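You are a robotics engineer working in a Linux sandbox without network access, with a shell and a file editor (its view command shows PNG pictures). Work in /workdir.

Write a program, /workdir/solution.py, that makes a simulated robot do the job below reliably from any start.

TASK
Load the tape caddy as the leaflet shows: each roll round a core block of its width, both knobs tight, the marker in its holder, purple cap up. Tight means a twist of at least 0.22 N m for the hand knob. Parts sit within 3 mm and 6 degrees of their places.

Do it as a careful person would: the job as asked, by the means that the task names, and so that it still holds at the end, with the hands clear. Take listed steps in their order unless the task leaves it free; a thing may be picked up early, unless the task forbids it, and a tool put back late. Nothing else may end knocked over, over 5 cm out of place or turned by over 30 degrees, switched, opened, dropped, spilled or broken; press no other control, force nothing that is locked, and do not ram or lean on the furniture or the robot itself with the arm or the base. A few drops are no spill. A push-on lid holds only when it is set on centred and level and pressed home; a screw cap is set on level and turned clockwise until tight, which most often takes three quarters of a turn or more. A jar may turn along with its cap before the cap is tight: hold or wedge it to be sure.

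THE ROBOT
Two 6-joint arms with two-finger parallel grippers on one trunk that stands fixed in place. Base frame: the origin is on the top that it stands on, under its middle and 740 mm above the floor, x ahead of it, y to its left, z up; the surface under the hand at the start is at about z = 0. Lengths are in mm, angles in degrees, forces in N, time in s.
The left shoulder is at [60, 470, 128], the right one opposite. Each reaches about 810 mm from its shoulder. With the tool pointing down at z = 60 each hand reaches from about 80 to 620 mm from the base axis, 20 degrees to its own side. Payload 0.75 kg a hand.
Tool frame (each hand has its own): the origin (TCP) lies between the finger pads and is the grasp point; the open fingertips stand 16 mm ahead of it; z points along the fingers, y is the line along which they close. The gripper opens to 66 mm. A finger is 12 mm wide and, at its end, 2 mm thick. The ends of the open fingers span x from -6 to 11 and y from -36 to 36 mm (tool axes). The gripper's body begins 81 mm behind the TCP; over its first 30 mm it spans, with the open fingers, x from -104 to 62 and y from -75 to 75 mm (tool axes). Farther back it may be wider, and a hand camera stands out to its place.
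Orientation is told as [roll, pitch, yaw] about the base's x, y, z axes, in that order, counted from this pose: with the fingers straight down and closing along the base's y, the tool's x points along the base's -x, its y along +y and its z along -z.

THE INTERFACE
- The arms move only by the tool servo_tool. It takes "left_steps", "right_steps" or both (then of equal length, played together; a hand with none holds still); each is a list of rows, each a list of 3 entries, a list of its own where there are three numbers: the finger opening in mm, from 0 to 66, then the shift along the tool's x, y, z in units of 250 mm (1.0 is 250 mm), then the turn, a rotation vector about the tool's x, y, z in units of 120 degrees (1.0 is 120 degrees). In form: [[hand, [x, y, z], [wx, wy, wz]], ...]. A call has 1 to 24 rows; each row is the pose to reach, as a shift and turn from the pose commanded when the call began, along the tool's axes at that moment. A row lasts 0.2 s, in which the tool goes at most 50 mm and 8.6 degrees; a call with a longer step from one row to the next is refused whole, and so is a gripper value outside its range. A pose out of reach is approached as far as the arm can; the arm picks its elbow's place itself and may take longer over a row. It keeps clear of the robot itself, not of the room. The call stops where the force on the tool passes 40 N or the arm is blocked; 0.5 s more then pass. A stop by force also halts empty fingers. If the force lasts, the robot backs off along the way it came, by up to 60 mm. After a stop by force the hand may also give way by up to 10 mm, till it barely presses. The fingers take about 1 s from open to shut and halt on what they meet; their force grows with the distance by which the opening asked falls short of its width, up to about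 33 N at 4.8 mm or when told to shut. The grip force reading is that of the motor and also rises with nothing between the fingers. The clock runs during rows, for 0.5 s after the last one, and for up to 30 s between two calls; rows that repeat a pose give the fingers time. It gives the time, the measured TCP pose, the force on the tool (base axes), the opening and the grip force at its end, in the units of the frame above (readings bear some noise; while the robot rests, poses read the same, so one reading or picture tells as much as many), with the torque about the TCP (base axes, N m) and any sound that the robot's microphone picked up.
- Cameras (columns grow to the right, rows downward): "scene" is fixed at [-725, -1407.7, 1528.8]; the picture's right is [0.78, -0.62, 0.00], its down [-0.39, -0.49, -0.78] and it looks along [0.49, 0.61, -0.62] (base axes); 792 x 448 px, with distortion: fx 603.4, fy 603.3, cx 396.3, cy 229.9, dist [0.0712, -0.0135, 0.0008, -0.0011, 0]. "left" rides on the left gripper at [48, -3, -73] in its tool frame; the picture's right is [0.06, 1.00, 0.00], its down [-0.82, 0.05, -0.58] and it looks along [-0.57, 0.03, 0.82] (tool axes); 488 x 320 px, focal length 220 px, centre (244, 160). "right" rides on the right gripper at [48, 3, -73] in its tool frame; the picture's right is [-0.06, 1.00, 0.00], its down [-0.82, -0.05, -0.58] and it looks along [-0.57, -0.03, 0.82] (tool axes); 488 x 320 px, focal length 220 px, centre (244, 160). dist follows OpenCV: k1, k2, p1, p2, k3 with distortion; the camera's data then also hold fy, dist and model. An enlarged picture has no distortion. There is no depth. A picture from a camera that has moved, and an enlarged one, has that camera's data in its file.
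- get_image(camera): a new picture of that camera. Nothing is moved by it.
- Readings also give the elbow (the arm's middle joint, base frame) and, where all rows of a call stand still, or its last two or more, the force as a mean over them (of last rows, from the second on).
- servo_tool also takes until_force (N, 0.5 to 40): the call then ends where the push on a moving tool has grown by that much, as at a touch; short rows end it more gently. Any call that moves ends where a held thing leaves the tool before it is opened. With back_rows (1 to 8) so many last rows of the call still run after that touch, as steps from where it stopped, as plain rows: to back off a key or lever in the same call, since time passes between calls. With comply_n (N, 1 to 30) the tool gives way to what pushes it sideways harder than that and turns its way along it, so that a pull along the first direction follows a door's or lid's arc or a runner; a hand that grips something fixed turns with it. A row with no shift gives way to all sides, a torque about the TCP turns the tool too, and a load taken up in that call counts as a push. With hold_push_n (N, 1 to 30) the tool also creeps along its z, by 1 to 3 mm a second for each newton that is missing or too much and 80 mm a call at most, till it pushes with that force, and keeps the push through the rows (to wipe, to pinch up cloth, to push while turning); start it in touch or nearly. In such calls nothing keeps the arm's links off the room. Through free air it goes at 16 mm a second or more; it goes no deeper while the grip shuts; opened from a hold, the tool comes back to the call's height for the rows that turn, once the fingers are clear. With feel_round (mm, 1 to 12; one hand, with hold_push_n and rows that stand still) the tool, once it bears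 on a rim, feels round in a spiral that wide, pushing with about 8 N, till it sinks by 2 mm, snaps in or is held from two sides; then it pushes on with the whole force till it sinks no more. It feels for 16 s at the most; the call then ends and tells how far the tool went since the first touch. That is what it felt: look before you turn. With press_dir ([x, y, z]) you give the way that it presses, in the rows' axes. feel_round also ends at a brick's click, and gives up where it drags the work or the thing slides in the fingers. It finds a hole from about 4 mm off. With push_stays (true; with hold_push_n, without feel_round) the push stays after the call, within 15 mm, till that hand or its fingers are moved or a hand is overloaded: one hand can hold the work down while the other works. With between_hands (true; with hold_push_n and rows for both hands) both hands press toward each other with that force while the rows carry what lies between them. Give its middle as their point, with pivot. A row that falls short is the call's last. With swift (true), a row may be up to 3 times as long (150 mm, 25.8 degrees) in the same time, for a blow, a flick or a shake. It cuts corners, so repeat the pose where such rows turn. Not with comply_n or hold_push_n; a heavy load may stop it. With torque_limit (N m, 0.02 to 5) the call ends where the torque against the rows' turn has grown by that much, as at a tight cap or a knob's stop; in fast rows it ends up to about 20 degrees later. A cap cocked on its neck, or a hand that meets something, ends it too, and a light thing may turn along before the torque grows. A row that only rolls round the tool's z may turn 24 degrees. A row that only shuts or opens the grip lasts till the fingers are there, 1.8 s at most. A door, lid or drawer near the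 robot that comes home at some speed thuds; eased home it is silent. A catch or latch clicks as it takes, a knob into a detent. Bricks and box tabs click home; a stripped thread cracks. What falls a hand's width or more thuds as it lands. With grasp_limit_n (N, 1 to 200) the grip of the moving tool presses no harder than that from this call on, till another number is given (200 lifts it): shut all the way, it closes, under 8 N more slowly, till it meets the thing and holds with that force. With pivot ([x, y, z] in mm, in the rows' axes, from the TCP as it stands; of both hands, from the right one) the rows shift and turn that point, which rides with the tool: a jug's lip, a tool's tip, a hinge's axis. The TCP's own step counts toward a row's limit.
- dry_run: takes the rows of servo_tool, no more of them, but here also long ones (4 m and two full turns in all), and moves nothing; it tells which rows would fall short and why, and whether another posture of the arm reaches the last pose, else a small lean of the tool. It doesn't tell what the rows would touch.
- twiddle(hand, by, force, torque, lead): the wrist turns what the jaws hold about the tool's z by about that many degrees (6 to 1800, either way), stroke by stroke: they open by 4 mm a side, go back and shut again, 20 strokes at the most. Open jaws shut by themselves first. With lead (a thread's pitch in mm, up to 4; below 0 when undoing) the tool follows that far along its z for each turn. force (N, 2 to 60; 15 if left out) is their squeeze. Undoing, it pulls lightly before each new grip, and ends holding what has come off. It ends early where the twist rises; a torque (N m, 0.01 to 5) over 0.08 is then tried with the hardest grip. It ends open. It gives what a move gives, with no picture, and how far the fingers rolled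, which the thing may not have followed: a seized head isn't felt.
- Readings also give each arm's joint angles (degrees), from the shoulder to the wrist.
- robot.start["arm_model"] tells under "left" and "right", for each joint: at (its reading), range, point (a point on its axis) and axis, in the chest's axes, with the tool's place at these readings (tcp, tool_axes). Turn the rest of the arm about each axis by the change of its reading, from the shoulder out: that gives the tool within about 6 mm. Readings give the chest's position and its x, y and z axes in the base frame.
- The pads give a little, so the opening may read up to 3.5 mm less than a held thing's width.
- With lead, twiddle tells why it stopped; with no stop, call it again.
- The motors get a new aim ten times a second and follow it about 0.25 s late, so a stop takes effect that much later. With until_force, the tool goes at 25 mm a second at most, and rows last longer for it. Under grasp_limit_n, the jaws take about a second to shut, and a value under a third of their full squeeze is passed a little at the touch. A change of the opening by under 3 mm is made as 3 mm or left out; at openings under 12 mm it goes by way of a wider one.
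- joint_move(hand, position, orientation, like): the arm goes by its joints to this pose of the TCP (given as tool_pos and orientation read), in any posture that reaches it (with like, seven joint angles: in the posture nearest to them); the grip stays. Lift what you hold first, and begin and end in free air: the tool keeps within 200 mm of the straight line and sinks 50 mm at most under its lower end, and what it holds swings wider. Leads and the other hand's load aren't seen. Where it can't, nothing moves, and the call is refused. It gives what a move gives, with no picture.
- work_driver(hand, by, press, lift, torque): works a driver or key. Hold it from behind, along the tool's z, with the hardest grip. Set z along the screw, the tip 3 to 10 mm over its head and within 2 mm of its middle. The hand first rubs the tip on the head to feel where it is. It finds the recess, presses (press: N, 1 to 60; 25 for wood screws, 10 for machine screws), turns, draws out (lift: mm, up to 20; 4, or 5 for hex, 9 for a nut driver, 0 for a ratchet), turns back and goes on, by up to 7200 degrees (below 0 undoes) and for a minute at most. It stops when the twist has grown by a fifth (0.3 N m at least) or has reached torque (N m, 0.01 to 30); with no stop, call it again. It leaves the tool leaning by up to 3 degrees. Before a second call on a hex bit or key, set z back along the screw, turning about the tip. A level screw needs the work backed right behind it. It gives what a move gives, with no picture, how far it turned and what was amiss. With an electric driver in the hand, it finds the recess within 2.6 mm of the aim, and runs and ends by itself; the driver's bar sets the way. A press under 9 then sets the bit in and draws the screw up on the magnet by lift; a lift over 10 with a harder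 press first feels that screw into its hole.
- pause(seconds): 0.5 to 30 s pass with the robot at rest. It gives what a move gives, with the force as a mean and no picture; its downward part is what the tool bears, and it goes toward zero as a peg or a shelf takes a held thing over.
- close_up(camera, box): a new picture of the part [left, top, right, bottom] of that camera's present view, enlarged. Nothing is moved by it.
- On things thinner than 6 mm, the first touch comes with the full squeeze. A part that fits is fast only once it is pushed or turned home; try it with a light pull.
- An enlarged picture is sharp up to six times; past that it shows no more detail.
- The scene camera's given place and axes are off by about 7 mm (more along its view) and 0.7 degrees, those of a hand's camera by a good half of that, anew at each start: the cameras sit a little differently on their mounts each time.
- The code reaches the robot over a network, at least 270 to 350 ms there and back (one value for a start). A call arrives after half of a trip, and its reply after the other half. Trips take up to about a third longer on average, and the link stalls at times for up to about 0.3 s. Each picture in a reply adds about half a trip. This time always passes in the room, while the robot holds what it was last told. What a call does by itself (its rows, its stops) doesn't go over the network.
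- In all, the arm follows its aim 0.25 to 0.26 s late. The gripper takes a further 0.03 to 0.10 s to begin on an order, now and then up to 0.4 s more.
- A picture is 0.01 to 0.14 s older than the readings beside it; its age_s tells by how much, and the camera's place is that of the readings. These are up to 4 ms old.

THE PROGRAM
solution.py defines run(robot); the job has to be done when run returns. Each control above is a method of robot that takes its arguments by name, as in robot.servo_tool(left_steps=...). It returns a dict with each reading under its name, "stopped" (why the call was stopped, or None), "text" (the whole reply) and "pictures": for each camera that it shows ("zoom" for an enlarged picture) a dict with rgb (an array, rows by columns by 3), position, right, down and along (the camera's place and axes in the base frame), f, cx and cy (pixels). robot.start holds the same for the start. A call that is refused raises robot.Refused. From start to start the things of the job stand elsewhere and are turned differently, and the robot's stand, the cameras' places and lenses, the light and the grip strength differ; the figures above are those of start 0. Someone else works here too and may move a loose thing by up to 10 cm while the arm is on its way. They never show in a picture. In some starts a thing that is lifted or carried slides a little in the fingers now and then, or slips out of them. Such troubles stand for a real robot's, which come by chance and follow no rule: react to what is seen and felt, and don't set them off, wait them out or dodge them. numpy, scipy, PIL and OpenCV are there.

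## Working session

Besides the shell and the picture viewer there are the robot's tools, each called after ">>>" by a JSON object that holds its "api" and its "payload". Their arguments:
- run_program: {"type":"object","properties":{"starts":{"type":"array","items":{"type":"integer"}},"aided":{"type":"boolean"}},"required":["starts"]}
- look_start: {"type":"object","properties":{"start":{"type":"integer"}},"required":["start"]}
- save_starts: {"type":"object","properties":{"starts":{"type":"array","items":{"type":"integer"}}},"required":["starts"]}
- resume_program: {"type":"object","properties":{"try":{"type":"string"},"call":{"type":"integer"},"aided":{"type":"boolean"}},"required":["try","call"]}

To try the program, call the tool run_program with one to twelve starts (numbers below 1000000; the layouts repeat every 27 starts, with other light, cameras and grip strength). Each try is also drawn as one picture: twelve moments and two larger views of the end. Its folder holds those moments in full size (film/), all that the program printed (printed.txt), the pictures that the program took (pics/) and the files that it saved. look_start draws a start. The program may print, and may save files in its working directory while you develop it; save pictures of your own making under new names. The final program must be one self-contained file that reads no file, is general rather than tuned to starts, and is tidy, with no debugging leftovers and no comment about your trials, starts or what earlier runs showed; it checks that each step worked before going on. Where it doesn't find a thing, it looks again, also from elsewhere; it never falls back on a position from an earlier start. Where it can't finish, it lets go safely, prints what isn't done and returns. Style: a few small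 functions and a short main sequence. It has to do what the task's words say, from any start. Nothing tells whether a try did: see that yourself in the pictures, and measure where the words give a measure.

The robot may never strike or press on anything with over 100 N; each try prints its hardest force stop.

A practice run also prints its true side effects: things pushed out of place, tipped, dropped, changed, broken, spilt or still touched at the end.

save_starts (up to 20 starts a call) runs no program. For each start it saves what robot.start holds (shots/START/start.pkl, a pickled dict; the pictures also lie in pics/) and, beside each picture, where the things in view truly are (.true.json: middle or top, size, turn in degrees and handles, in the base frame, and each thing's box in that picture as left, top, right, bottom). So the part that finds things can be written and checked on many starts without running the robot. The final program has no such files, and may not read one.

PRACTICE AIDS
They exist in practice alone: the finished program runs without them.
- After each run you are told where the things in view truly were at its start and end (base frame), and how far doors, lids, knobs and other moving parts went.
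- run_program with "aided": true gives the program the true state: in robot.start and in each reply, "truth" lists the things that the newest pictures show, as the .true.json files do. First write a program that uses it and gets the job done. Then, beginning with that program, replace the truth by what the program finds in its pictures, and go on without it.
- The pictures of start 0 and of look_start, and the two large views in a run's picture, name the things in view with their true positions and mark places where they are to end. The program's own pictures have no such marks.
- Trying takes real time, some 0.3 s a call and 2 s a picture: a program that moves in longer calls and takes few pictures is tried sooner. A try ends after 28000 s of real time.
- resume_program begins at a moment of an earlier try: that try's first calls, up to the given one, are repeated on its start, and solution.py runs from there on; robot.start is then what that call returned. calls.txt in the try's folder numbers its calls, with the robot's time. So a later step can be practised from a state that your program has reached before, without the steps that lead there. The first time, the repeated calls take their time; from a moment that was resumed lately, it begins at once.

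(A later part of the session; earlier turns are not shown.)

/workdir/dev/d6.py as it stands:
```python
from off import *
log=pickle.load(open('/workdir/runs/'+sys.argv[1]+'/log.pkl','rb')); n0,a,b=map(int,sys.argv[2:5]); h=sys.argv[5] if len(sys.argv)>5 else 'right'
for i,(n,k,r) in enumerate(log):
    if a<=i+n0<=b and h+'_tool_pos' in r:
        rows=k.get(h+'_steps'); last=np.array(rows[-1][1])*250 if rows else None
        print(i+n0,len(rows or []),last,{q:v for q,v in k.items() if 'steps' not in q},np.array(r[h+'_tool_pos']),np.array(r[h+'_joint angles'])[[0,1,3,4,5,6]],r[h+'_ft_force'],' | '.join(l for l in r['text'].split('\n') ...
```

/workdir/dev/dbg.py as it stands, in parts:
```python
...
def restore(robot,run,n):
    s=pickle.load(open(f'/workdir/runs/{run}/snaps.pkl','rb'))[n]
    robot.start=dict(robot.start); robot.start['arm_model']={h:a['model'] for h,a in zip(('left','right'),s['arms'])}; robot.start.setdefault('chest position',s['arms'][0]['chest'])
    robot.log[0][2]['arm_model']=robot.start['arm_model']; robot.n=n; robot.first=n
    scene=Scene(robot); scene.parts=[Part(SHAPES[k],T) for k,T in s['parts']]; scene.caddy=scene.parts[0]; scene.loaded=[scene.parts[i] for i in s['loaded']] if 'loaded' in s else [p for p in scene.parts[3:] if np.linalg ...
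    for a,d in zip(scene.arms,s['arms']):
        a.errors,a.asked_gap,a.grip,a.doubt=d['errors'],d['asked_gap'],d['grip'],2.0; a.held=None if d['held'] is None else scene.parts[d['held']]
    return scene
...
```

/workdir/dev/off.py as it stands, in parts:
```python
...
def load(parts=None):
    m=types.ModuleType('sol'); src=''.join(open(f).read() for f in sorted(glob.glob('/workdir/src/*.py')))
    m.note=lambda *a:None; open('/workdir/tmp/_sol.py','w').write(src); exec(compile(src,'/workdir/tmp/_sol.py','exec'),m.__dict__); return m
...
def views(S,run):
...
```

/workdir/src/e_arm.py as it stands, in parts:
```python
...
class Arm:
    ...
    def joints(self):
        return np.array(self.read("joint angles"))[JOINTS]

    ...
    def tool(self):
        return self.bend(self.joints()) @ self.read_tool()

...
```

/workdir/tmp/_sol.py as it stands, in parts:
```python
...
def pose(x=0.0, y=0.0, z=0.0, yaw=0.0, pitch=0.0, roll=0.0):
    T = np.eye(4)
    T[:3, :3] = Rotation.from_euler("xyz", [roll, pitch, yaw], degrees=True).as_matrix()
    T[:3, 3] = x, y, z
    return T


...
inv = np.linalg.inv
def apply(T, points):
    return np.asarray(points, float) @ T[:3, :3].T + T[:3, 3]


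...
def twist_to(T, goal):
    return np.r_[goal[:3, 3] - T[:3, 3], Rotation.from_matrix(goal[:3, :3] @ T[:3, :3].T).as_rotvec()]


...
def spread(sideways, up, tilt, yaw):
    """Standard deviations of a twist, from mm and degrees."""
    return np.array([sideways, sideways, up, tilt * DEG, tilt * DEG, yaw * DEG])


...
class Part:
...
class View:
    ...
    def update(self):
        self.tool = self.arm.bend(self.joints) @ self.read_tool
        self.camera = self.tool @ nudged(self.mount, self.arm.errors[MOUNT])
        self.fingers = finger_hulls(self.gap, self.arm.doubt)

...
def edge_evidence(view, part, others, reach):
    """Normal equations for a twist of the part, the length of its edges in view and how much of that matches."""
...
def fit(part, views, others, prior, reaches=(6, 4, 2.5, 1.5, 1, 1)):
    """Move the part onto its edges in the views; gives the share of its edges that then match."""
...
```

View /workdir/tmp/m.png

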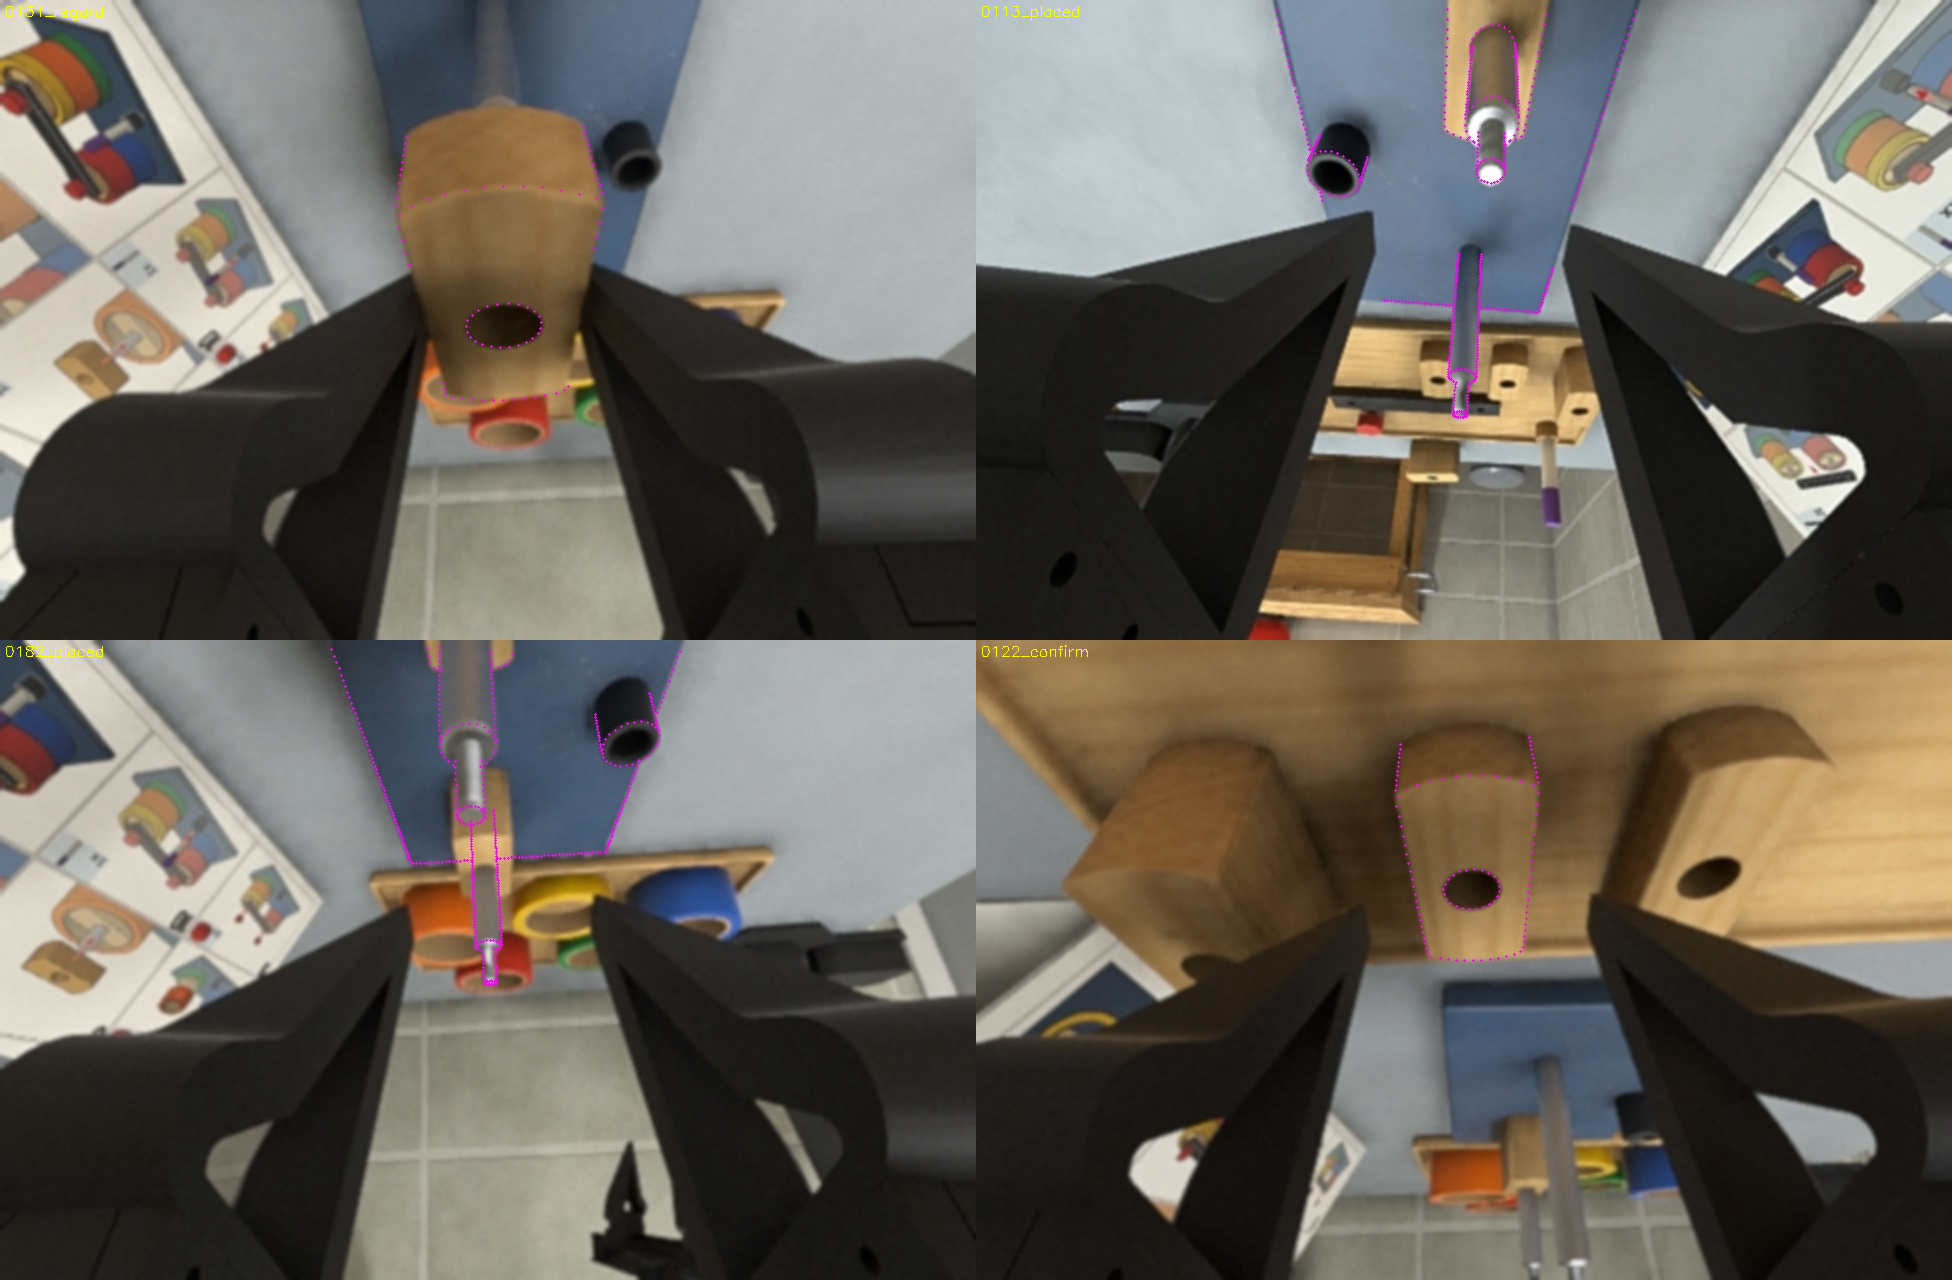

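```bash
cd /workdir/dev && cat > d23.py <<'E'
from off import *
S=load(); sh={q.name:q for q in S.LOOSE+[S.CADDY,S.TRAY]}
run='/workdir/runs/'+sys.argv[1]; h=sys.argv[2]; upto=int(sys.argv[3])
log,arms,V=views(S,run); sn=pickle.load(open(run+'/snaps.pkl','rb')); s=sn[min(sn)]
for a,d in zip(arms.values(),s['arms']): a.errors=d['errors']; a.doubt=2
for v in V:
    if v.arm.name!=h or v.i>upto: continue
    v.update(); s=sn[min([k for k in sn if k>=v.i] or [max(sn)])]; P=[S.Part(sh[k],T) for k,T in s['parts']]
    oth=P[1:]
    for d in s['arms']:
        if d['held'] is not None and d is s['arms'][h=='right']: P[d['held']].pose=v.tool@d['grip']
    c=S.Part(S.CADDY,P[0].pose); m0=S.edge_evidence(v,c,oth,1)
    if m0[2]<40: continue
    m=S.fit(c,[v],oth,S.spread(5,5,2,2)); H=S.edge_evidence(v,c,oth,1)[0]; sd=np.sqrt(np.diag(np.linalg.inv(H+np.diag(S.spread(5,5,2,2)**-2))))/S.spread(1,1,1,1)
    mot=c.pose@S.inv(P[0].pose); top=S.apply(P[0].pose,[18,75*v.arm.side,143])
    print(v.i,v.joints.round(0),'%.2f->%.2f'%(m0[3]/m0[2],m),S.twist_to(P[0].pose,c.pose)/S.spread(1,1,1,1),'sd',sd[3:5],'stud',S.apply(mot,top)-top)
E
python3 d23.py 022_start6 right 190; python3 d23.py 022_start6 left 190
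```

```text
5 [63. 14. 67.  0. 99. 63.] 0.90->0.88 [-0.32 -0.35  0.59 -0.24  0.26 -0.09] sd [0.13 0.2 ] stud [0.22 0.23 0.84]
7 [ 50.  13.  72.   0.  96. -20.] 0.87->0.84 [-0.65  0.4   0.45  0.05  0.25  0.02] sd [0.11 0.12] stud [0.   0.29 0.32]
9 [ 48.  29.  51.   0. 100. -42.] 0.87->0.88 [-0.57 -1.12  0.61  0.02 -0.03 -0.  ] sd [0.08 0.07] stud [-0.66 -1.17  0.59]
11 [ 50.  37.  40.   0. 103. -75.] 0.73->0.88 [-0.7  -0.64  1.09  0.07 -0.18  0.03] sd [0.08 0.08] stud [-1.11 -0.81  1.05]
13 [ 37.   9.  84.  16.  77. -56.] 0.85->0.88 [-0.2  -0.25  0.93  0.65  0.02 -0.01] sd [0.1  0.08] stud [-0.15 -1.87  0.05]
15 [ 56.  33.  45.  -0. 101.  10.] 0.70->0.85 [-1.28 -0.48  0.83 -0.14  0.05 -0.08] sd [0.08 0.1 ] stud [-1.27 -0.15  1.01]
17 [66. 33. 51. -0. 97. 75.] 0.90->0.89 [-0.24 -0.31 -0.04  0.15  0.25 -0.06] sd [0.1  0.12] stud [ 0.3 -0.7 -0.3]
19 [ 63.  30.  50.  11. 110.  46.] 0.88->0.89 [-0.26 -0.17  0.08 -0.05  0.08  0.22] sd [0.12 0.14] stud [ 0.25 -0.    0.12]
21 [68.  2. 83.  0. 94. 77.] 0.93->0.91 [-0.7  -0.67  0.52 -0.2   0.42 -0.14] sd [0.14 0.24] stud [ 0.17 -0.21  0.67]
25 [34. -8. 89.  1. 99. 34.] 0.83->0.82 [ 0.15 -0.3  -0.74  0.19  0.29 -0.14] sd [0.29 0.17] stud [ 0.68 -0.82 -1.07]
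27 [20.  7. 80.  0. 93. 20.] 0.67->0.90 [0.28 2.66 1.83 3.06 0.9  0.74] sd [0.86 0.8 ] stud [ 3.52 -4.67 -2.67]
32 [ 16. -19. 103.  -0.  95. -84.] 0.85->0.83 [ 0.62  1.03 -1.44  0.34  0.34  0.15] sd [0.25 0.33] stud [ 1.66  0.21 -1.98]
34 [  32.   -8.   92.   -0.   95. -133.] 0.93->0.91 [ 0.33 -0.26  1.6   0.51 -0.12  0.15] sd [0.24 0.12] stud [ 0.22 -1.49  0.95]
70 [ 47.  -7. 114.   2.  73.  53.] 0.91->0.94 [ 1.85  3.89 -0.06  0.91 -1.8   0.52] sd [1.04 0.72] stud [-1.94  1.72 -0.91]
120 [ 19.  14.  95.  23.  66. -79.] 0.68->0.59 [ 0.32 -3.58  0.37  0.52  0.36 -0.24] sd [0.13 0.17] stud [ 0.9  -4.93 -0.42]
122 [ 21.  18.  99.  24.  58. -80.] 0.82->0.84 [ 0.51 -3.93 -0.2   0.24 -0.38 -0.  ] sd [0.1  0.15] stud [-0.45 -4.53 -0.43]
127 [ 23.  20.  97.  23.  60. -77.] 0.82->0.80 [ 0.41 -3.11  0.93 -0.48 -0.41 -0.09] sd [1.29 0.32] stud [-0.73 -1.93  1.66]
131 [ 43.  25.  62.  15.  80. -44.] 0.71->0.82 [-0.24 -1.71 -0.2  -0.53 -0.62  0.39] sd [0.21 0.15] stud [-1.29 -0.29  0.65]
142 [ 44.  26.  72.  16.  69. -46.] 0.72->0.79 [-0.07 -2.41  0.07 -0.08 -0.11 -0.12] sd [0.12 0.09] stud [-0.49 -2.25  0.2 ]
144 [ 44.  26.  69.  16.  74. -45.] 0.67->0.77 [ 0.04 -2.71  0.17 -0.05 -0.25 -0.09] sd [0.26 0.12] stud [-0.72 -2.61  0.3 ]
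147 [ 42.  24.  66.  18.  76. -47.] 0.80->0.89 [ 0.18 -2.31 -0.03 -0.52 -0.4   0.35] sd [0.17 0.12] stud [-0.37 -0.92  0.75]
155 [ 43.  24.  75.  19.  66. -49.] 0.74->0.80 [ 0.04 -2.42  0.19  0.23 -0.1  -0.15] sd [0.22 0.11] stud [-0.4  -3.02 -0.09]
157 [ 43.  24.  70.  18.  72. -48.] 0.71->0.79 [ 0.13 -2.31  0.4   0.62 -0.21 -0.19] sd [0.3  0.11] stud [-0.66 -3.91 -0.38]
160 [ 42.  23.  69.  20.  72. -48.] 0.64->0.91 [-0.5  -1.69 -0.35 -0.39 -0.5   0.36] sd [0.16 0.11] stud [-1.29 -0.63  0.28]
168 [ 42.  23.  79.  22.  62. -52.] 0.71->0.83 [-0.25 -2.62 -0.11 -0.3   0.01  0.03] sd [0.11 0.07] stud [-0.2  -1.86  0.28]
170 [ 42.  23.  74.  20.  68. -50.] 0.80->0.81 [ 0.2  -0.25  0.    0.27 -0.01 -0.46] sd [0.27 0.08] stud [-0.43 -1.04 -0.36]
173 [ 39.  17.  80.  32.  61. -58.] 0.82->0.80 [ 0.16 -1.06  0.42 -0.09  0.01 -0.12] sd [0.15 0.14] stud [ 0.04 -0.85  0.54]
182 [ 39.  17.  82.  32.  61. -58.] 0.80->0.81 [ 0.24  0.15  0.22  0.47 -0.09 -0.3 ] sd [0.09 0.07] stud [-0.39 -1.09 -0.38]
36 [64. 13. 68. -0. 99. 64.] 0.95->0.95 [-0.31  0.99  0.7   0.06  0.28  0.06] sd [0.12 0.19] stud [0.32 0.86 0.67]
38 [ 50.  13.  71.   0.  96. -20.] 0.85->0.81 [ 0.01 -0.5  -0.07 -0.18  0.14  0.14] sd [0.11 0.12] stud [ 0.17 -0.01 -0.36]
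40 [ 49.  28.  53.   0.  99. -41.] 0.88->0.89 [-0.32 -0.45  0.34  0.18  0.13 -0.01] sd [0.08 0.09] stud [ 0.   -0.9   0.52]
42 [ 50.  38.  38.  -0. 104. -75.] 0.81->0.84 [-0.67  0.28  0.33 -0.05 -0.06 -0.17] sd [0.08 0.07] stud [-0.6   0.33  0.3 ]
44 [ 37.   9.  83.  16.  76. -56.] 0.89->0.83 [-0.05  0.79  0.88  0.26  0.08  0.05] sd [0.1  0.08] stud [0.09 0.16 1.18]
46 [ 55.  33.  45.  -0. 101.  10.] 0.83->0.91 [-1.14  0.72  1.5  -0.29  0.08 -0.07] sd [0.1  0.08] stud [-0.86  1.41  1.1 ]
48 [66. 33. 50. -0. 97. 76.] 0.86->0.94 [-0.34  0.88  0.46 -0.36  0.19 -0.16] sd [0.1  0.13] stud [ 0.34  1.71 -0.08]
50 [ 63.  30.  51.  11. 110.  46.] 0.85->0.92 [-0.26  0.99 -0.02 -0.07  0.04 -0.09] sd [0.11 0.11] stud [-0.03  1.13 -0.12]
52 [68.  2. 84.  0. 94. 77.] 0.94->0.93 [ 0.17  0.24 -0.73 -0.28 -0.17 -0.08] sd [0.15 0.25] stud [-0.13  0.9  -1.03]
56 [ 35.  -8.  89.   0. 100.  35.] 0.86->0.93 [-0.58  1.35 -0.29  0.94  1.5  -0.31] sd [0.72 0.56] stud [ 3.56 -1.12  0.27]
63 [ 16. -19. 104.   0.  95. -84.] 0.91->0.90 [-0.3   3.13  2.31  0.1   0.28 -0.01] sd [0.15 0.15] stud [0.41 2.87 2.33]
65 [  32.   -8.   93.   -0.   95. -133.] 1.00->0.96 [ 0.66  0.06 -0.64  0.4  -0.   -0.03] sd [0.61 0.3 ] stud [ 0.69 -0.96 -0.12]
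91 [ 67.  12.  96.  13.  55. -31.] 0.97->0.95 [-0.37  0.79  4.16 -0.17 -2.   -0.2 ] sd [0.54 0.4 ] stud [-5.12  1.15  4.63]
93 [ 68.  17.  99.  14.  46. -32.] 0.66->0.93 [-4.41  4.04 -4.26  2.36  4.99  1.54] sd [0.85 0.6 ] stud [ 6.15 -1.13 -3.69]
98 [ 68.  20.  96.  14.  50. -30.] 0.67->0.94 [-10.18   6.54   3.63   1.36   3.69   0.93] sd [1.02 1.12] stud [-2.13  3.55  3.68]
102 [ 40.  27.  57.  20.  86. -56.] 0.78->0.85 [-0.1   1.48  1.93 -0.28 -0.02  0.32] sd [0.86 0.28] stud [-0.57  2.3   1.57]
113 [ 40.  26.  62.  20.  82. -57.] 0.88->0.87 [ 0.23 -0.34  1.17 -0.12 -0.08  0.01] sd [0.08 0.06] stud [ 0.02 -0.04  1.05]
```

```bash
cd /workdir/dev && python3 d6.py 022_start5 0 632 650 right | cut -c1-330; python3 - <<'E'
import pickle
log=pickle.load(open('/workdir/runs/022_start5/log.pkl','rb'))
print(log[640][2]['text']); print(log[640][1]); print(log[0][2]['arm_model']['right'])
import json,glob,numpy as np
for i in range(14):
    t=[t for f in glob.glob(f'/workdir/shots/{i}/pics/*.true.json') for t in (lambda d: d if isinstance(d,list) else d.get('things',d))(json.load(open(f))) if 'caddy' in t['name']][0]
    c=t['centre']; a=np.radians(t['yaw']+90)
    print(i,c,t['yaw'],[round(np.hypot(c[0]+18*np.cos(a)-s*75*np.sin(a)-60,c[1]+18*np.sin(a)+s*75*np.cos(a)-s*470)) for s in(1,-1)])
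E
```

```text
632 0 None {} [ 277.3 -353.9  286.9] [ 28.1 -20.4  99.5   0.  100.8 -17.5] [-2.8, -1.1, -3.2] left hand out of reach, approached as far as the arm can: row 2 (row 2: the arm is stretched; short by 23.0 mm and 0.0 degrees)
633 0 None {} [ 277.3 -353.9  286.9] [ 28.1 -20.4  99.5   0.  100.8 -17.5] [-3.0, -1.3, -4.0] 
634 21 [-291.52   91.57    0.05] {} [ 396.2 -127.6  289.6] [  44.7   39.1   17.3    2.5  125.2 -120.9] [-3.6, -3.6, -2.5] right hand out of reach, approached as far as the arm can: row 17 (row 17: joint 5 at its end (1 is at the shoulder); short by 8.0 mm and 3.0 degrees)
635 5 [ 13.6  -49.63  91.22] {} [412.3 -82.4 194.8] [  47.    43.5   29.1    2.   110.9 -145.4] [-7.6, -7.4, -3.6] 
637 8 [ 6.49 -0.07  5.12] {} [416.8 -81.8 199. ] [  46.7   49.9   16.1    2.   118.2 -146.4] [-3.8, -3.1, -1.5] right hand out of reach, approached as far as the arm can: row 1 (row 1: the arm is stretched; short by 7.0 mm and 1.0 degrees)
638 8 [ 3.4  -0.73 23.59] {} [420.  -84.7 192.2] [  46.3   52.1   13.2    2.   120.  -146.8] [-2.2, -2.6, 0.2] right hand out of reach, approached as far as the arm can: row 1 (row 1: the arm is stretched; short by 6.0 mm and 1.0 degrees)
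639 8 [ 0.77 -4.41 16.86] {} [422.5 -85.7 180.7] [  46.    52.5   14.8    1.9  119.2 -147.6] [-0.5, 0.3, -1.2] right hand out of reach, approached as far as the arm can: row 2 (row 2: the arm is stretched; short by 7.0 mm and 1.0 degrees)
640 8 [-1.64 -4.05  3.89] {} [422.2 -86.2 179.3] [  46.    52.6   15.     1.9  119.2 -147.6] [2.7, 3.6, 0.0] right hand out of reach, approached as far as the arm can: row 1 (row 1: the arm is stretched; short by 9.0 mm and 0.0 degrees)
641 8 [-1.45 -4.31  2.88] {} [422.2 -86.4 179.1] [  46.    52.6   15.     1.9  119.2 -147.7] [3.3, 3.3, -0.9] right hand out of reach, approached as far as the arm can: row 1 (row 1: the arm is stretched; short by 8.0 mm and 0.0 degrees)
642 8 [-1.42 -4.45  2.72] {} [422.4 -86.7 180.2] [  46.    52.5   15.     1.9  119.4 -147.7] [-0.9, 0.0, -2.1] right hand out of reach, approached as far as the arm can: row 1 (row 1: the arm is stretched; short by 10.0 mm and 0.0 degrees)
643 8 [-1.4  -4.72  3.48] {} [422.1 -87.2 184. ] [  46.    52.4   14.4    1.9  119.8 -147.6] [-0.7, -0.2, -1.1] right hand out of reach, approached as far as the arm can: row 1 (row 1: the arm is stretched; short by 7.0 mm and 0.0 degrees)
644 8 [-0.85 -5.09  6.08] {} [422.1 -87.3 184.1] [  46.    52.4   14.4    1.9  119.8 -147.5] [-1.3, -0.7, -1.7] right hand out of reach, approached as far as the arm can: row 1 (row 1: the arm is stretched; short by 7.0 mm and 0.0 degrees)
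645 10 [ 0.3  -7.85 22.79] {} [421.7 -86.4 168.4] [  46.    42.8   35.6    1.9  105.7 -147.1] [7.0, 5.1, 9.7] 
646 10 [0 0 0] {'torque_limit': 0.3} [417.2 -81.5 168.4] [ 46.6  42.8  35.7   2.1 105.5 -46.3] [5.0, 5.0, 7.4] 
647 10 [0 0 0] {'torque_limit': 0.3} [417.6 -82.1 167.9] [ 46.5  43.   35.4   2.4 105.7  54.2] [6.4, 5.3, 7.2] 
648 10 [0 0 0] {'torque_limit': 0.3} [417.1 -82.6 167.7] [ 46.4  42.9  35.6   2.4 105.7 155.6] [-10.1, -10.2, -6.0] 
649 2 [-0.  0.  0.] {} [416.9 -82.8 167.7] [ 46.4  42.8  35.8   2.4 105.6 155.6] [-0.2, -1.1, 0.3] 
650 3 [ -0.98  -1.33 -19.95] {} [417.4 -82.6 189. ] [ 46.4  45.2  27.1   2.4 111.5 156.2] [-6.3, -7.3, -4.5] 
t: 1101.4
left_tool_pos: [276.8, 348.9, 258.8]
left_orientation: [-2.6, 0.2, -48.0]
left_ft_force: [4.0, -2.4, 1.1]
left_ft_torque: [-0.05, -0.19, 0.01]
left_finger_gap: 54.7
left_grip_force: 0.1
left_joint angles: [27.3, -20.0, 0.0, 104.6, 2.3, 96.5, -20.4]
left_elbow: [19.0, 491.1, 429.8]
right_tool_pos: [422.2, -86.2, 179.3]
right_orientation: [2.1, -6.7, -165.7]
right_ft_force: [2.7, 3.6, 0.0]
right_ft_torque: [-0.09, 0.17, 0.01]
right_finger_gap: 30.8
right_grip_force: 29.8
right_joint angles: [46.0, 52.6, 0.0, 15.0, 1.9, 119.2, -147.6]
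right_elbow: [250.9, -272.8, 262.9]
right hand out of reach, approached as far as the arm can: row 1 (row 1: the arm is stretched; short by 9.0 mm and 0.0 degrees)
right joints allow a turn about the tool's z of: [320.0, -20.0]
chest position: [-0.1, -0.1, 128.1]
chest axes: [[1.0, 0.0, 0.0], [0.0, 1.0, 0.0], [0.0, 0.0, 1.0]]
{'right_steps': [[0.0, [0.004802, 0.003737, -0.035764], [-0.001633, 0.001216, 0.001092]], [0.0, [0.009534, 0.012346, -0.057665], [-0.005808, -0.001059, 0.001122]], [0.0, [0.009623, 0.012306, -0.057721], [-0.005816, -0.001056, 0.001111]], [0.0, [0.004762, 0.003758, -0.035737], [-0.00163, 0.001214, 0.001098]], [0.0, [-3e-05, -0.004823, -0.013795], [0.00255, 0.003488, 0.001076]], [0.0, [-0.003235, -0.010539, 0.00084], [0.005337, 0.005003, 0.001063]], [0.0, [-0.006467, -0.016245, 0.015495], [0.008128, 0.006517, 0.001053]], [0.0, [-0.006551, -0.016214, 0.015558], [0.008135, 0.006514, 0.001065]]]}
{'at': [49.13, -2.86, 0.0, 80.94, -0.03, 102.74, 48.87], 'range': [[-175.0, 175.0], [-104.0, 70.0], [0.0, 0.0], [2.0, 178.0], [-175.0, 175.0], [-105.0, 126.0], [-175.0, 175.0]], 'point': [[60.0, -470.0, -48.0], [60.0, -470.0, 0.0], [60.0, -470.0, 0.0], [89.1, -436.4, 302.6], [217.2, -288.4, 344.0], [281.2, -214.4, 364.6], [280.3, -215.6, 259.9]], 'axis': [[0.0, 0.0, 1.0], [-0.7562, 0.6544, 0.0], [0.0, 0.0, 0.0], [-0.7562, 0.6544, 0.0], [0.6403, 0.7399, 0.2066], [-0.7561, 0.6545, -0.0005], [-0.009, -0.0111, -0.9999]], 'slides': [False, False, False, False, False, False, False], 'tcp': [279.5, -216.6, 164.9], 'tool_axes': [[-1.0, -0.0035, 0.0082], [-0.0036, 0.9999, -0.011], [-0.0082, -0.0111, -0.9999]]}
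0 [378.0, 0.0, 72.0] -90.0 [519, 519]
1 [387.0, -10.0, 72.0] -93.0 [535, 514]
2 [390.0, -11.0, 72.0] -90.0 [535, 518]
3 [396.0, 3.0, 72.0] -85.0 [523, 538]
4 [385.0, 11.0, 72.0] -93.0 [518, 528]
5 [395.0, -9.0, 72.0] -88.0 [534, 525]
6 [392.0, 4.0, 72.0] -93.0 [528, 528]
7 [388.0, -14.0, 72.0] -90.0 [536, 515]
8 [397.0, -16.0, 72.0] -89.0 [542, 520]
9 [396.0, -12.0, 72.0] -85.0 [534, 527]
10 [394.0, -12.0, 72.0] -88.0 [536, 522]
11 [384.0, -1.0, 72.0] -87.0 [520, 525]
12 [387.0, -15.0, 72.0] -90.0 [536, 513]
13 [391.0, 0.0, 72.0] -91.0 [528, 526]
```

```bash
cd /workdir; ls; wc -l src/*.py; cat src/a_head.py src/b_models.py src/c_vision.py
```

```text
bak
dev
pics
runs
shots
solution.py
src
start0
tmp
  103 src/a_head.py
   75 src/b_models.py
  127 src/c_vision.py
   86 src/d_search.py
  179 src/e_arm.py
   73 src/f_calib.py
  188 src/g_scene.py
  253 src/h_handle.py
   71 src/i_job.py
 1155 total
"""Load the tape caddy as its leaflet shows.

Every part has a wire model that is matched to the edges in the hand cameras' pictures.
The arms' reading errors are first calibrated on the caddy. Each arm reaches only its own
rod, so a part for the far rod is handed over by way of a free spot on the table.
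Lengths are in mm, poses are 4 x 4 matrices, small motions are twists (shift, rotation vector).
"""
import cv2
import numpy as np
from scipy.spatial import ConvexHull
from scipy.spatial.transform import Rotation

DEG = np.pi / 180


class Trouble(Exception):
    """A step did not work out."""


# ---------------------------------------------------------------- geometry

def pose(x=0.0, y=0.0, z=0.0, yaw=0.0, pitch=0.0, roll=0.0):
    T = np.eye(4)
    T[:3, :3] = Rotation.from_euler("xyz", [roll, pitch, yaw], degrees=True).as_matrix()
    T[:3, 3] = x, y, z
    return T


DOWN = pose(pitch=180)
inv = np.linalg.inv


def apply(T, points):
    return np.asarray(points, float) @ T[:3, :3].T + T[:3, 3]


def nudged(T, twist):
    """T, shifted and turned about its own origin along the base's axes."""
    out = T.copy()
    out[:3, :3] = Rotation.from_rotvec(twist[3:]).as_matrix() @ T[:3, :3]
    out[:3, 3] += twist[:3]
    return out


def twist_to(T, goal):
    return np.r_[goal[:3, 3] - T[:3, 3], Rotation.from_matrix(goal[:3, :3] @ T[:3, :3].T).as_rotvec()]


def raised(T, height):
    return nudged(T, np.r_[0, 0, height, 0, 0, 0])


def turn_about(point, axis, angle):
    T = nudged(np.eye(4), np.r_[0, 0, 0, axis * angle])
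    T[:3, 3] = point - T[:3, :3] @ point
    return T


def yaw_of(T):
    return np.arctan2(T[1, 0], T[0, 0]) / DEG


def tilt_of(T):
    return np.arccos(np.clip(T[2, 2], -1, 1)) / DEG


def wrapped(angle, period=360):
    return (angle + period / 2) % period - period / 2


def spread(sideways, up, tilt, yaw):
    """Standard deviations of a twist, from mm and degrees."""
    return np.array([sideways, sideways, up, tilt * DEG, tilt * DEG, yaw * DEG])


def circle(radius, x=0.0, y=0.0, lobes=0.0):
    a = np.arange(64) * np.pi / 32
    r = radius + lobes * np.cos(8 * a)
    return np.c_[x + r * np.cos(a), y + r * np.sin(a)]


def rectangle(a, b):
    return np.array([[a, b], [-a, b], [-a, -b], [a, -b]], float)


def flatted_disc(radius, half_width):
    a = np.linspace(-1, 1, 9) * np.arcsin(half_width / radius)
    arc = radius * np.c_[np.cos(a), np.sin(a)]
    return np.vstack([arc, -arc])


def at_height(outline, z):
    return np.c_[outline, np.full(len(outline), z)]


def trace(outline, z, step=3.0):
    """Evenly spaced points along a closed outline, and the steps between them."""
    closed = at_height(np.vstack([outline, outline[:1]]), z)
    run = np.r_[0, np.cumsum(np.linalg.norm(np.diff(closed, axis=0), axis=1))]
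    marks = np.linspace(0, run[-1], max(24, int(run[-1] / step)) + 1)
    ends = np.stack([np.interp(marks, run, c) for c in closed.T], 1)
    return (ends[1:] + ends[:-1]) / 2, np.diff(ends, axis=0)


# ---------------------------------------------------------------- the parts

class Shape:
    """Upright prisms (outline, foot, top) and further rims (outline, height); the first prism is the main one."""

    def __init__(self, name, prisms, rims=(), period=0, colour=None):
        self.name, self.prisms, self.period, self.colour = name, prisms, period, colour
        self.outline, _, self.top = prisms[0]
        self.radius = np.linalg.norm(self.outline, axis=1).max()
        self.rims = [(outline, top) for outline, _, top in prisms] + list(rims)
        self.points, self.steps = (np.vstack(v) for v in zip(*(trace(*rim) for rim in self.rims)))
        self.hulls = [self.planes(*prism) for prism in prisms]
        rim = trace(self.outline, self.top, 6)[0]
        self.cloud = np.vstack([self.points] + [rim * [k, k, 1] for k in (0.75, 0.5, 0.25)])

    @staticmethod
    def planes(outline, foot, top):
        sides = ConvexHull(outline[::max(1, len(outline) // 32)]).equations
        return np.vstack([np.insert(sides, 2, 0, axis=1), [0, 0, 1, -top], [0, 0, -1, foot]])

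    def edges(self, eye):
        """Points on the rims and on the upright contours as seen from eye, with the steps along them."""
        points, steps = [self.points], [self.steps]
        for outline, foot, top in self.prisms:
            side, sight = np.roll(outline, -1, 0) - outline, eye[:2] - outline
            facing = side[:, 1] * sight[:, 0] > side[:, 0] * sight[:, 1]
            heights = np.arange(top - 2, foot + 2, -2.0)
            for corner in outline[facing != np.roll(facing, 1)]:
                points.append(np.c_[np.tile(corner, (len(heights), 1)), heights])
                steps.append(np.tile([0, 0, 2.0], (len(heights), 1)))
        return np.vstack(points), np.vstack(steps)


class Part:
    def __init__(self, shape, where):
        self.shape, self.pose = shape, where


def block(name, height):
    return Shape(name, [(flatted_disc(36.5, 16.8), 0, height - 0.4)], [(circle(8.3), height)], 180, WOOD)


def roll(name, diameter, height, colour):
    rims = [(circle(40.7), height - 0.2), (circle(37.9), height - 0.2)]
    return Shape(name, [(circle(diameter / 2 - 0.2), 0, height - 0.5)], rims, 0, colour)


def tray():
    shape = Shape("tray", [(rectangle(124, 179), 0, 14)], period=180, colour=WOOD)
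    walls = [rectangle(3, 180) + (x, 0) for x in (-122, 122)] + [rectangle(125, 3) + (0, y) for y in (-177, 177)]
    shape.hulls, shape.cloud = [shape.planes(wall, 0, 14.5) for wall in walls], shape.points
    return shape


ROD_X, ROD_Y, HOLDER_X = 18.1, 75.0, -58.0
TRAY_FLOOR, PLATE_TOP, HOLDER_TOP, SHOULDER_TOP, YOKE_TOP, STUD_TOP = 6.0, 18.0, 47.0, 121.0, 135.0, 143.0

WOOD = (208, 166, 108)
CADDY = Shape("caddy", [(rectangle(79.5, 139.5), 0, 16.7), (circle(13.7, HOLDER_X), 17, 46.7)]
              + [(circle(radius, ROD_X, y), foot, top) for y in (-ROD_Y, ROD_Y)
                 for radius, foot, top in ((7.9, 17, 118.8), (3.7, 121, 142.1))],
              [(rectangle(79.5, 139.5), 2.5)], 180, (75, 100, 135))
TRAY = tray()
THICK, THIN = block("thick core block", 50), block("thin core block", 25)
BLUE, GREEN = roll("blue tape", 102, 50, (64, 98, 168)), roll("green tape", 104, 25, (54, 130, 68))
RED, ORANGE = roll("red tape", 98, 50, (175, 62, 50)), roll("orange tape", 100, 50, (215, 110, 36))
YELLOW = roll("yellow tape", 102, 25, (212, 170, 36))
YOKE = Shape("yoke", [(rectangle(96.8, 15.9), 0, 13.6)], [(circle(4.6, x), 14) for x in (-ROD_Y, ROD_Y)], 180, (75, 75, 75))
STAR = circle(16.1, lobes=1.05)
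KNOB = Shape("hand knob", [(STAR, 4.8, 21)], [(STAR, 4.8)], 45, (205, 85, 77))
MARKER = Shape("marker", [(circle(7.8), 114.5, 118), (circle(9.75), 80, 114.5), (circle(9.1), 0, 80)],
               [(circle(9.1), 0)], 0, (120, 74, 156))
ROLLS = (BLUE, GREEN, RED, ORANGE, YELLOW)


# ---------------------------------------------------------------- pictures

FINGER = ((16, 6, 3), (-10, 13, 11), (-45, 25, 22), (-75, 25, 24))  # z, half width, thickness
PAD_X = 2.5


def finger_hulls(gap, margin):
    """The two fingers as bounding planes in the tool frame."""
    hulls = []
    for side in (-1, 1):
        corners = [(PAD_X + x, side * (gap / 2 + y), z) for z, half, thick in FINGER for x in (-half, half) for y in (0, thick)]
        hulls.append(ConvexHull(corners).equations - [0, 0, 0, margin])
    return hulls


def behind(points, eye, hull):
    """Which points does a convex body hide from eye?"""
    outside = hull[:, :3] @ points.T + hull[:, 3:]
    rate = hull[:, :3] @ eye[:, None] + hull[:, 3:] - outside
    crossing = -outside / np.where(np.abs(rate) < 1e-9, 1e-9, rate)
    return np.where(rate < 0, crossing, 0).max(0) < np.where(rate >= 0, crossing, 1).min(0)


class View:
    """One picture of a hand camera, with the arm's readings at that moment."""

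    def __init__(self, arm, picture):
        self.arm, self.joints, self.read_tool, self.gap = arm, arm.joints(), arm.read_tool(), arm.gap()
        self.image = cv2.GaussianBlur(picture["rgb"].astype(np.float32), (0, 0), 0.7)
        self.focal, self.centre = picture["f"], np.array([picture["cx"], picture["cy"]]) - 0.5
        u, _, vt = np.linalg.svd(np.array([picture[k] for k in ("right", "down", "along")]).T)
        camera = pose(*picture["position"])
        camera[:3, :3] = u @ vt
        self.mount = inv(self.read_tool) @ camera
        self.update()

    def update(self):
        self.tool = self.arm.bend(self.joints) @ self.read_tool
        self.camera = self.tool @ nudged(self.mount, self.arm.errors[MOUNT])
        self.fingers = finger_hulls(self.gap, self.arm.doubt)

    def project(self, points):
        local = apply(inv(self.camera), points)
        depth = np.maximum(local[..., 2], 1e-3)
        return self.centre + self.focal * local[..., :2] / depth[..., None], depth

    def sample(self, pixels):
        return cv2.remap(self.image, pixels.astype(np.float32), None, cv2.INTER_LINEAR, borderMode=cv2.BORDER_REPLICATE)

    def shows(self, points, parts=()):
        """Which points lie in the picture, hidden neither by a finger nor by one of the parts?"""
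        pixels, depth = self.project(points)
        seen = (depth > 15) & (pixels > 3).all(1) & (pixels < np.array(self.image.shape[1::-1]) - 4).all(1)
        hulls = [hull @ inv(self.tool) for hull in self.fingers]
        hulls += [hull @ inv(part.pose) + [0, 0, 0, 0.7] for part in parts for hull in part.shape.hulls]
        for hull in hulls:
            if seen.any():
                seen[seen] = ~behind(points[seen], self.camera[:3, 3], hull)
        return seen


def nearest_edges(view, pixels, normals, reach):
    """The offset (pixels) and clearness (0 to 1) of the likeliest edge across each model point."""
    offsets = np.arange(-np.ceil(reach) - 1.5, np.ceil(reach) + 1.6, 0.5)
    line = pixels[:, None] + offsets[:, None] * normals[:, None]
    along = np.c_[-normals[:, 1], normals[:, 0]][:, None]
    left, middle, right = (view.sample(line + k * along) for k in (-1.5, 0, 1.5))
    colour = (left + middle + right) / 3
    slope = np.linalg.norm(colour[:, 2:] - colour[:, :-2], axis=2)
    askew = np.linalg.norm(left - right, axis=2)[:, 1:-1] / 3
    contrast = ((slope - askew) / (colour.mean(2)[:, 1:-1] + 40))[:, 1:-1]
    peak = (slope[:, 1:-1] >= slope[:, 2:]) & (slope[:, 1:-1] > slope[:, :-2])
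    merit = peak * np.sqrt(np.clip(contrast, 0, 0.2)) * np.exp(-(offsets[2:-2] / reach) ** 2)
    row, best = np.arange(len(pixels)), merit.argmax(1)
    a, b, c = (slope[row, best + k] for k in range(3))
    offset = offsets[best + 2] + np.clip(0.25 * (a - c) / np.minimum(a - 2 * b + c, -1e-6), -0.5, 0.5)
    return offset, np.clip((contrast[row, best] - 0.012) / 0.04, 0, 1) * peak[row, best]


def edge_evidence(view, part, others, reach):
    """Normal equations for a twist of the part, the length of its edges in view and how much of that matches."""
    points, steps = part.shape.edges(apply(inv(part.pose), view.camera[:3, 3]))
    points, steps = apply(part.pose, points), steps @ part.pose[:3, :3].T
    seen = view.shows(points, [part] + [other for other in others if other is not part])
    if seen.sum() < 8:
        return np.zeros((6, 6)), np.zeros(6), 0.0, 0.0
    points, steps = points[seen], steps[seen]
    pixels, depth = view.project(points)
    tangents = view.project(points + steps)[0] - pixels
    length = np.linalg.norm(tangents, axis=1) + 1e-9
    normals = np.c_[tangents[:, 1], -tangents[:, 0]] / length[:, None]
    scale = view.focal / depth
    reach = np.clip(reach * np.median(scale), 2, 30)
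    offset, clearness = nearest_edges(view, pixels, normals, reach)
    pull = np.c_[normals, -(normals * (pixels - view.centre)).sum(1) / view.focal] * scale[:, None]
    pull = pull @ view.camera[:3, :3].T
    rows = np.c_[pull, np.cross(points - part.pose[:3, 3], pull)]
    noise = np.hypot(0.5, 0.25 * scale)
    share = np.minimum(length / 6, 1)
    weight = share * clearness / noise ** 2 / (1 + (offset / np.maximum(noise, reach / 3)) ** 2)
    matched = share @ (np.sqrt(clearness) * (np.abs(offset) < 2 * noise))
    return rows.T @ (weight[:, None] * rows), rows.T @ (weight * offset), share.sum(), matched


def softened(view, part, H, g):
    """The normal equations, allowing for what calibration leaves of the camera's error."""
    lever = np.eye(6)
    lever[:3, 3:] = np.cross(np.eye(3), part.pose[:3, 3] - view.camera[:3, 3]).T
    slack = inv(np.eye(6) + H @ lever @ np.diag(spread(0.3, 0.3, 0.08, 0.08) ** 2) @ lever.T)
    return slack @ H, slack @ g


def fit(part, views, others, prior, reaches=(6, 4, 2.5, 1.5, 1, 1)):
    """Move the part onto its edges in the views; gives the share of its edges that then match."""
    start, stiffness = part.pose, np.diag(prior ** -2.0)
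    if not part.shape.period:
        stiffness[5, 5] = 1e8
    for reach in reaches:
        H, g, seen, matched = stiffness, stiffness @ twist_to(part.pose, start), 0.0, 0.0
        for view in views:
            h, pull, length, good = edge_evidence(view, part, others, reach)
            h, pull = softened(view, part, h, pull)
            H, g, seen, matched = H + h, g + pull, seen + length, matched + good
        part.pose = nudged(part.pose, np.linalg.solve(H, g))
    return matched / (seen + 3)
```

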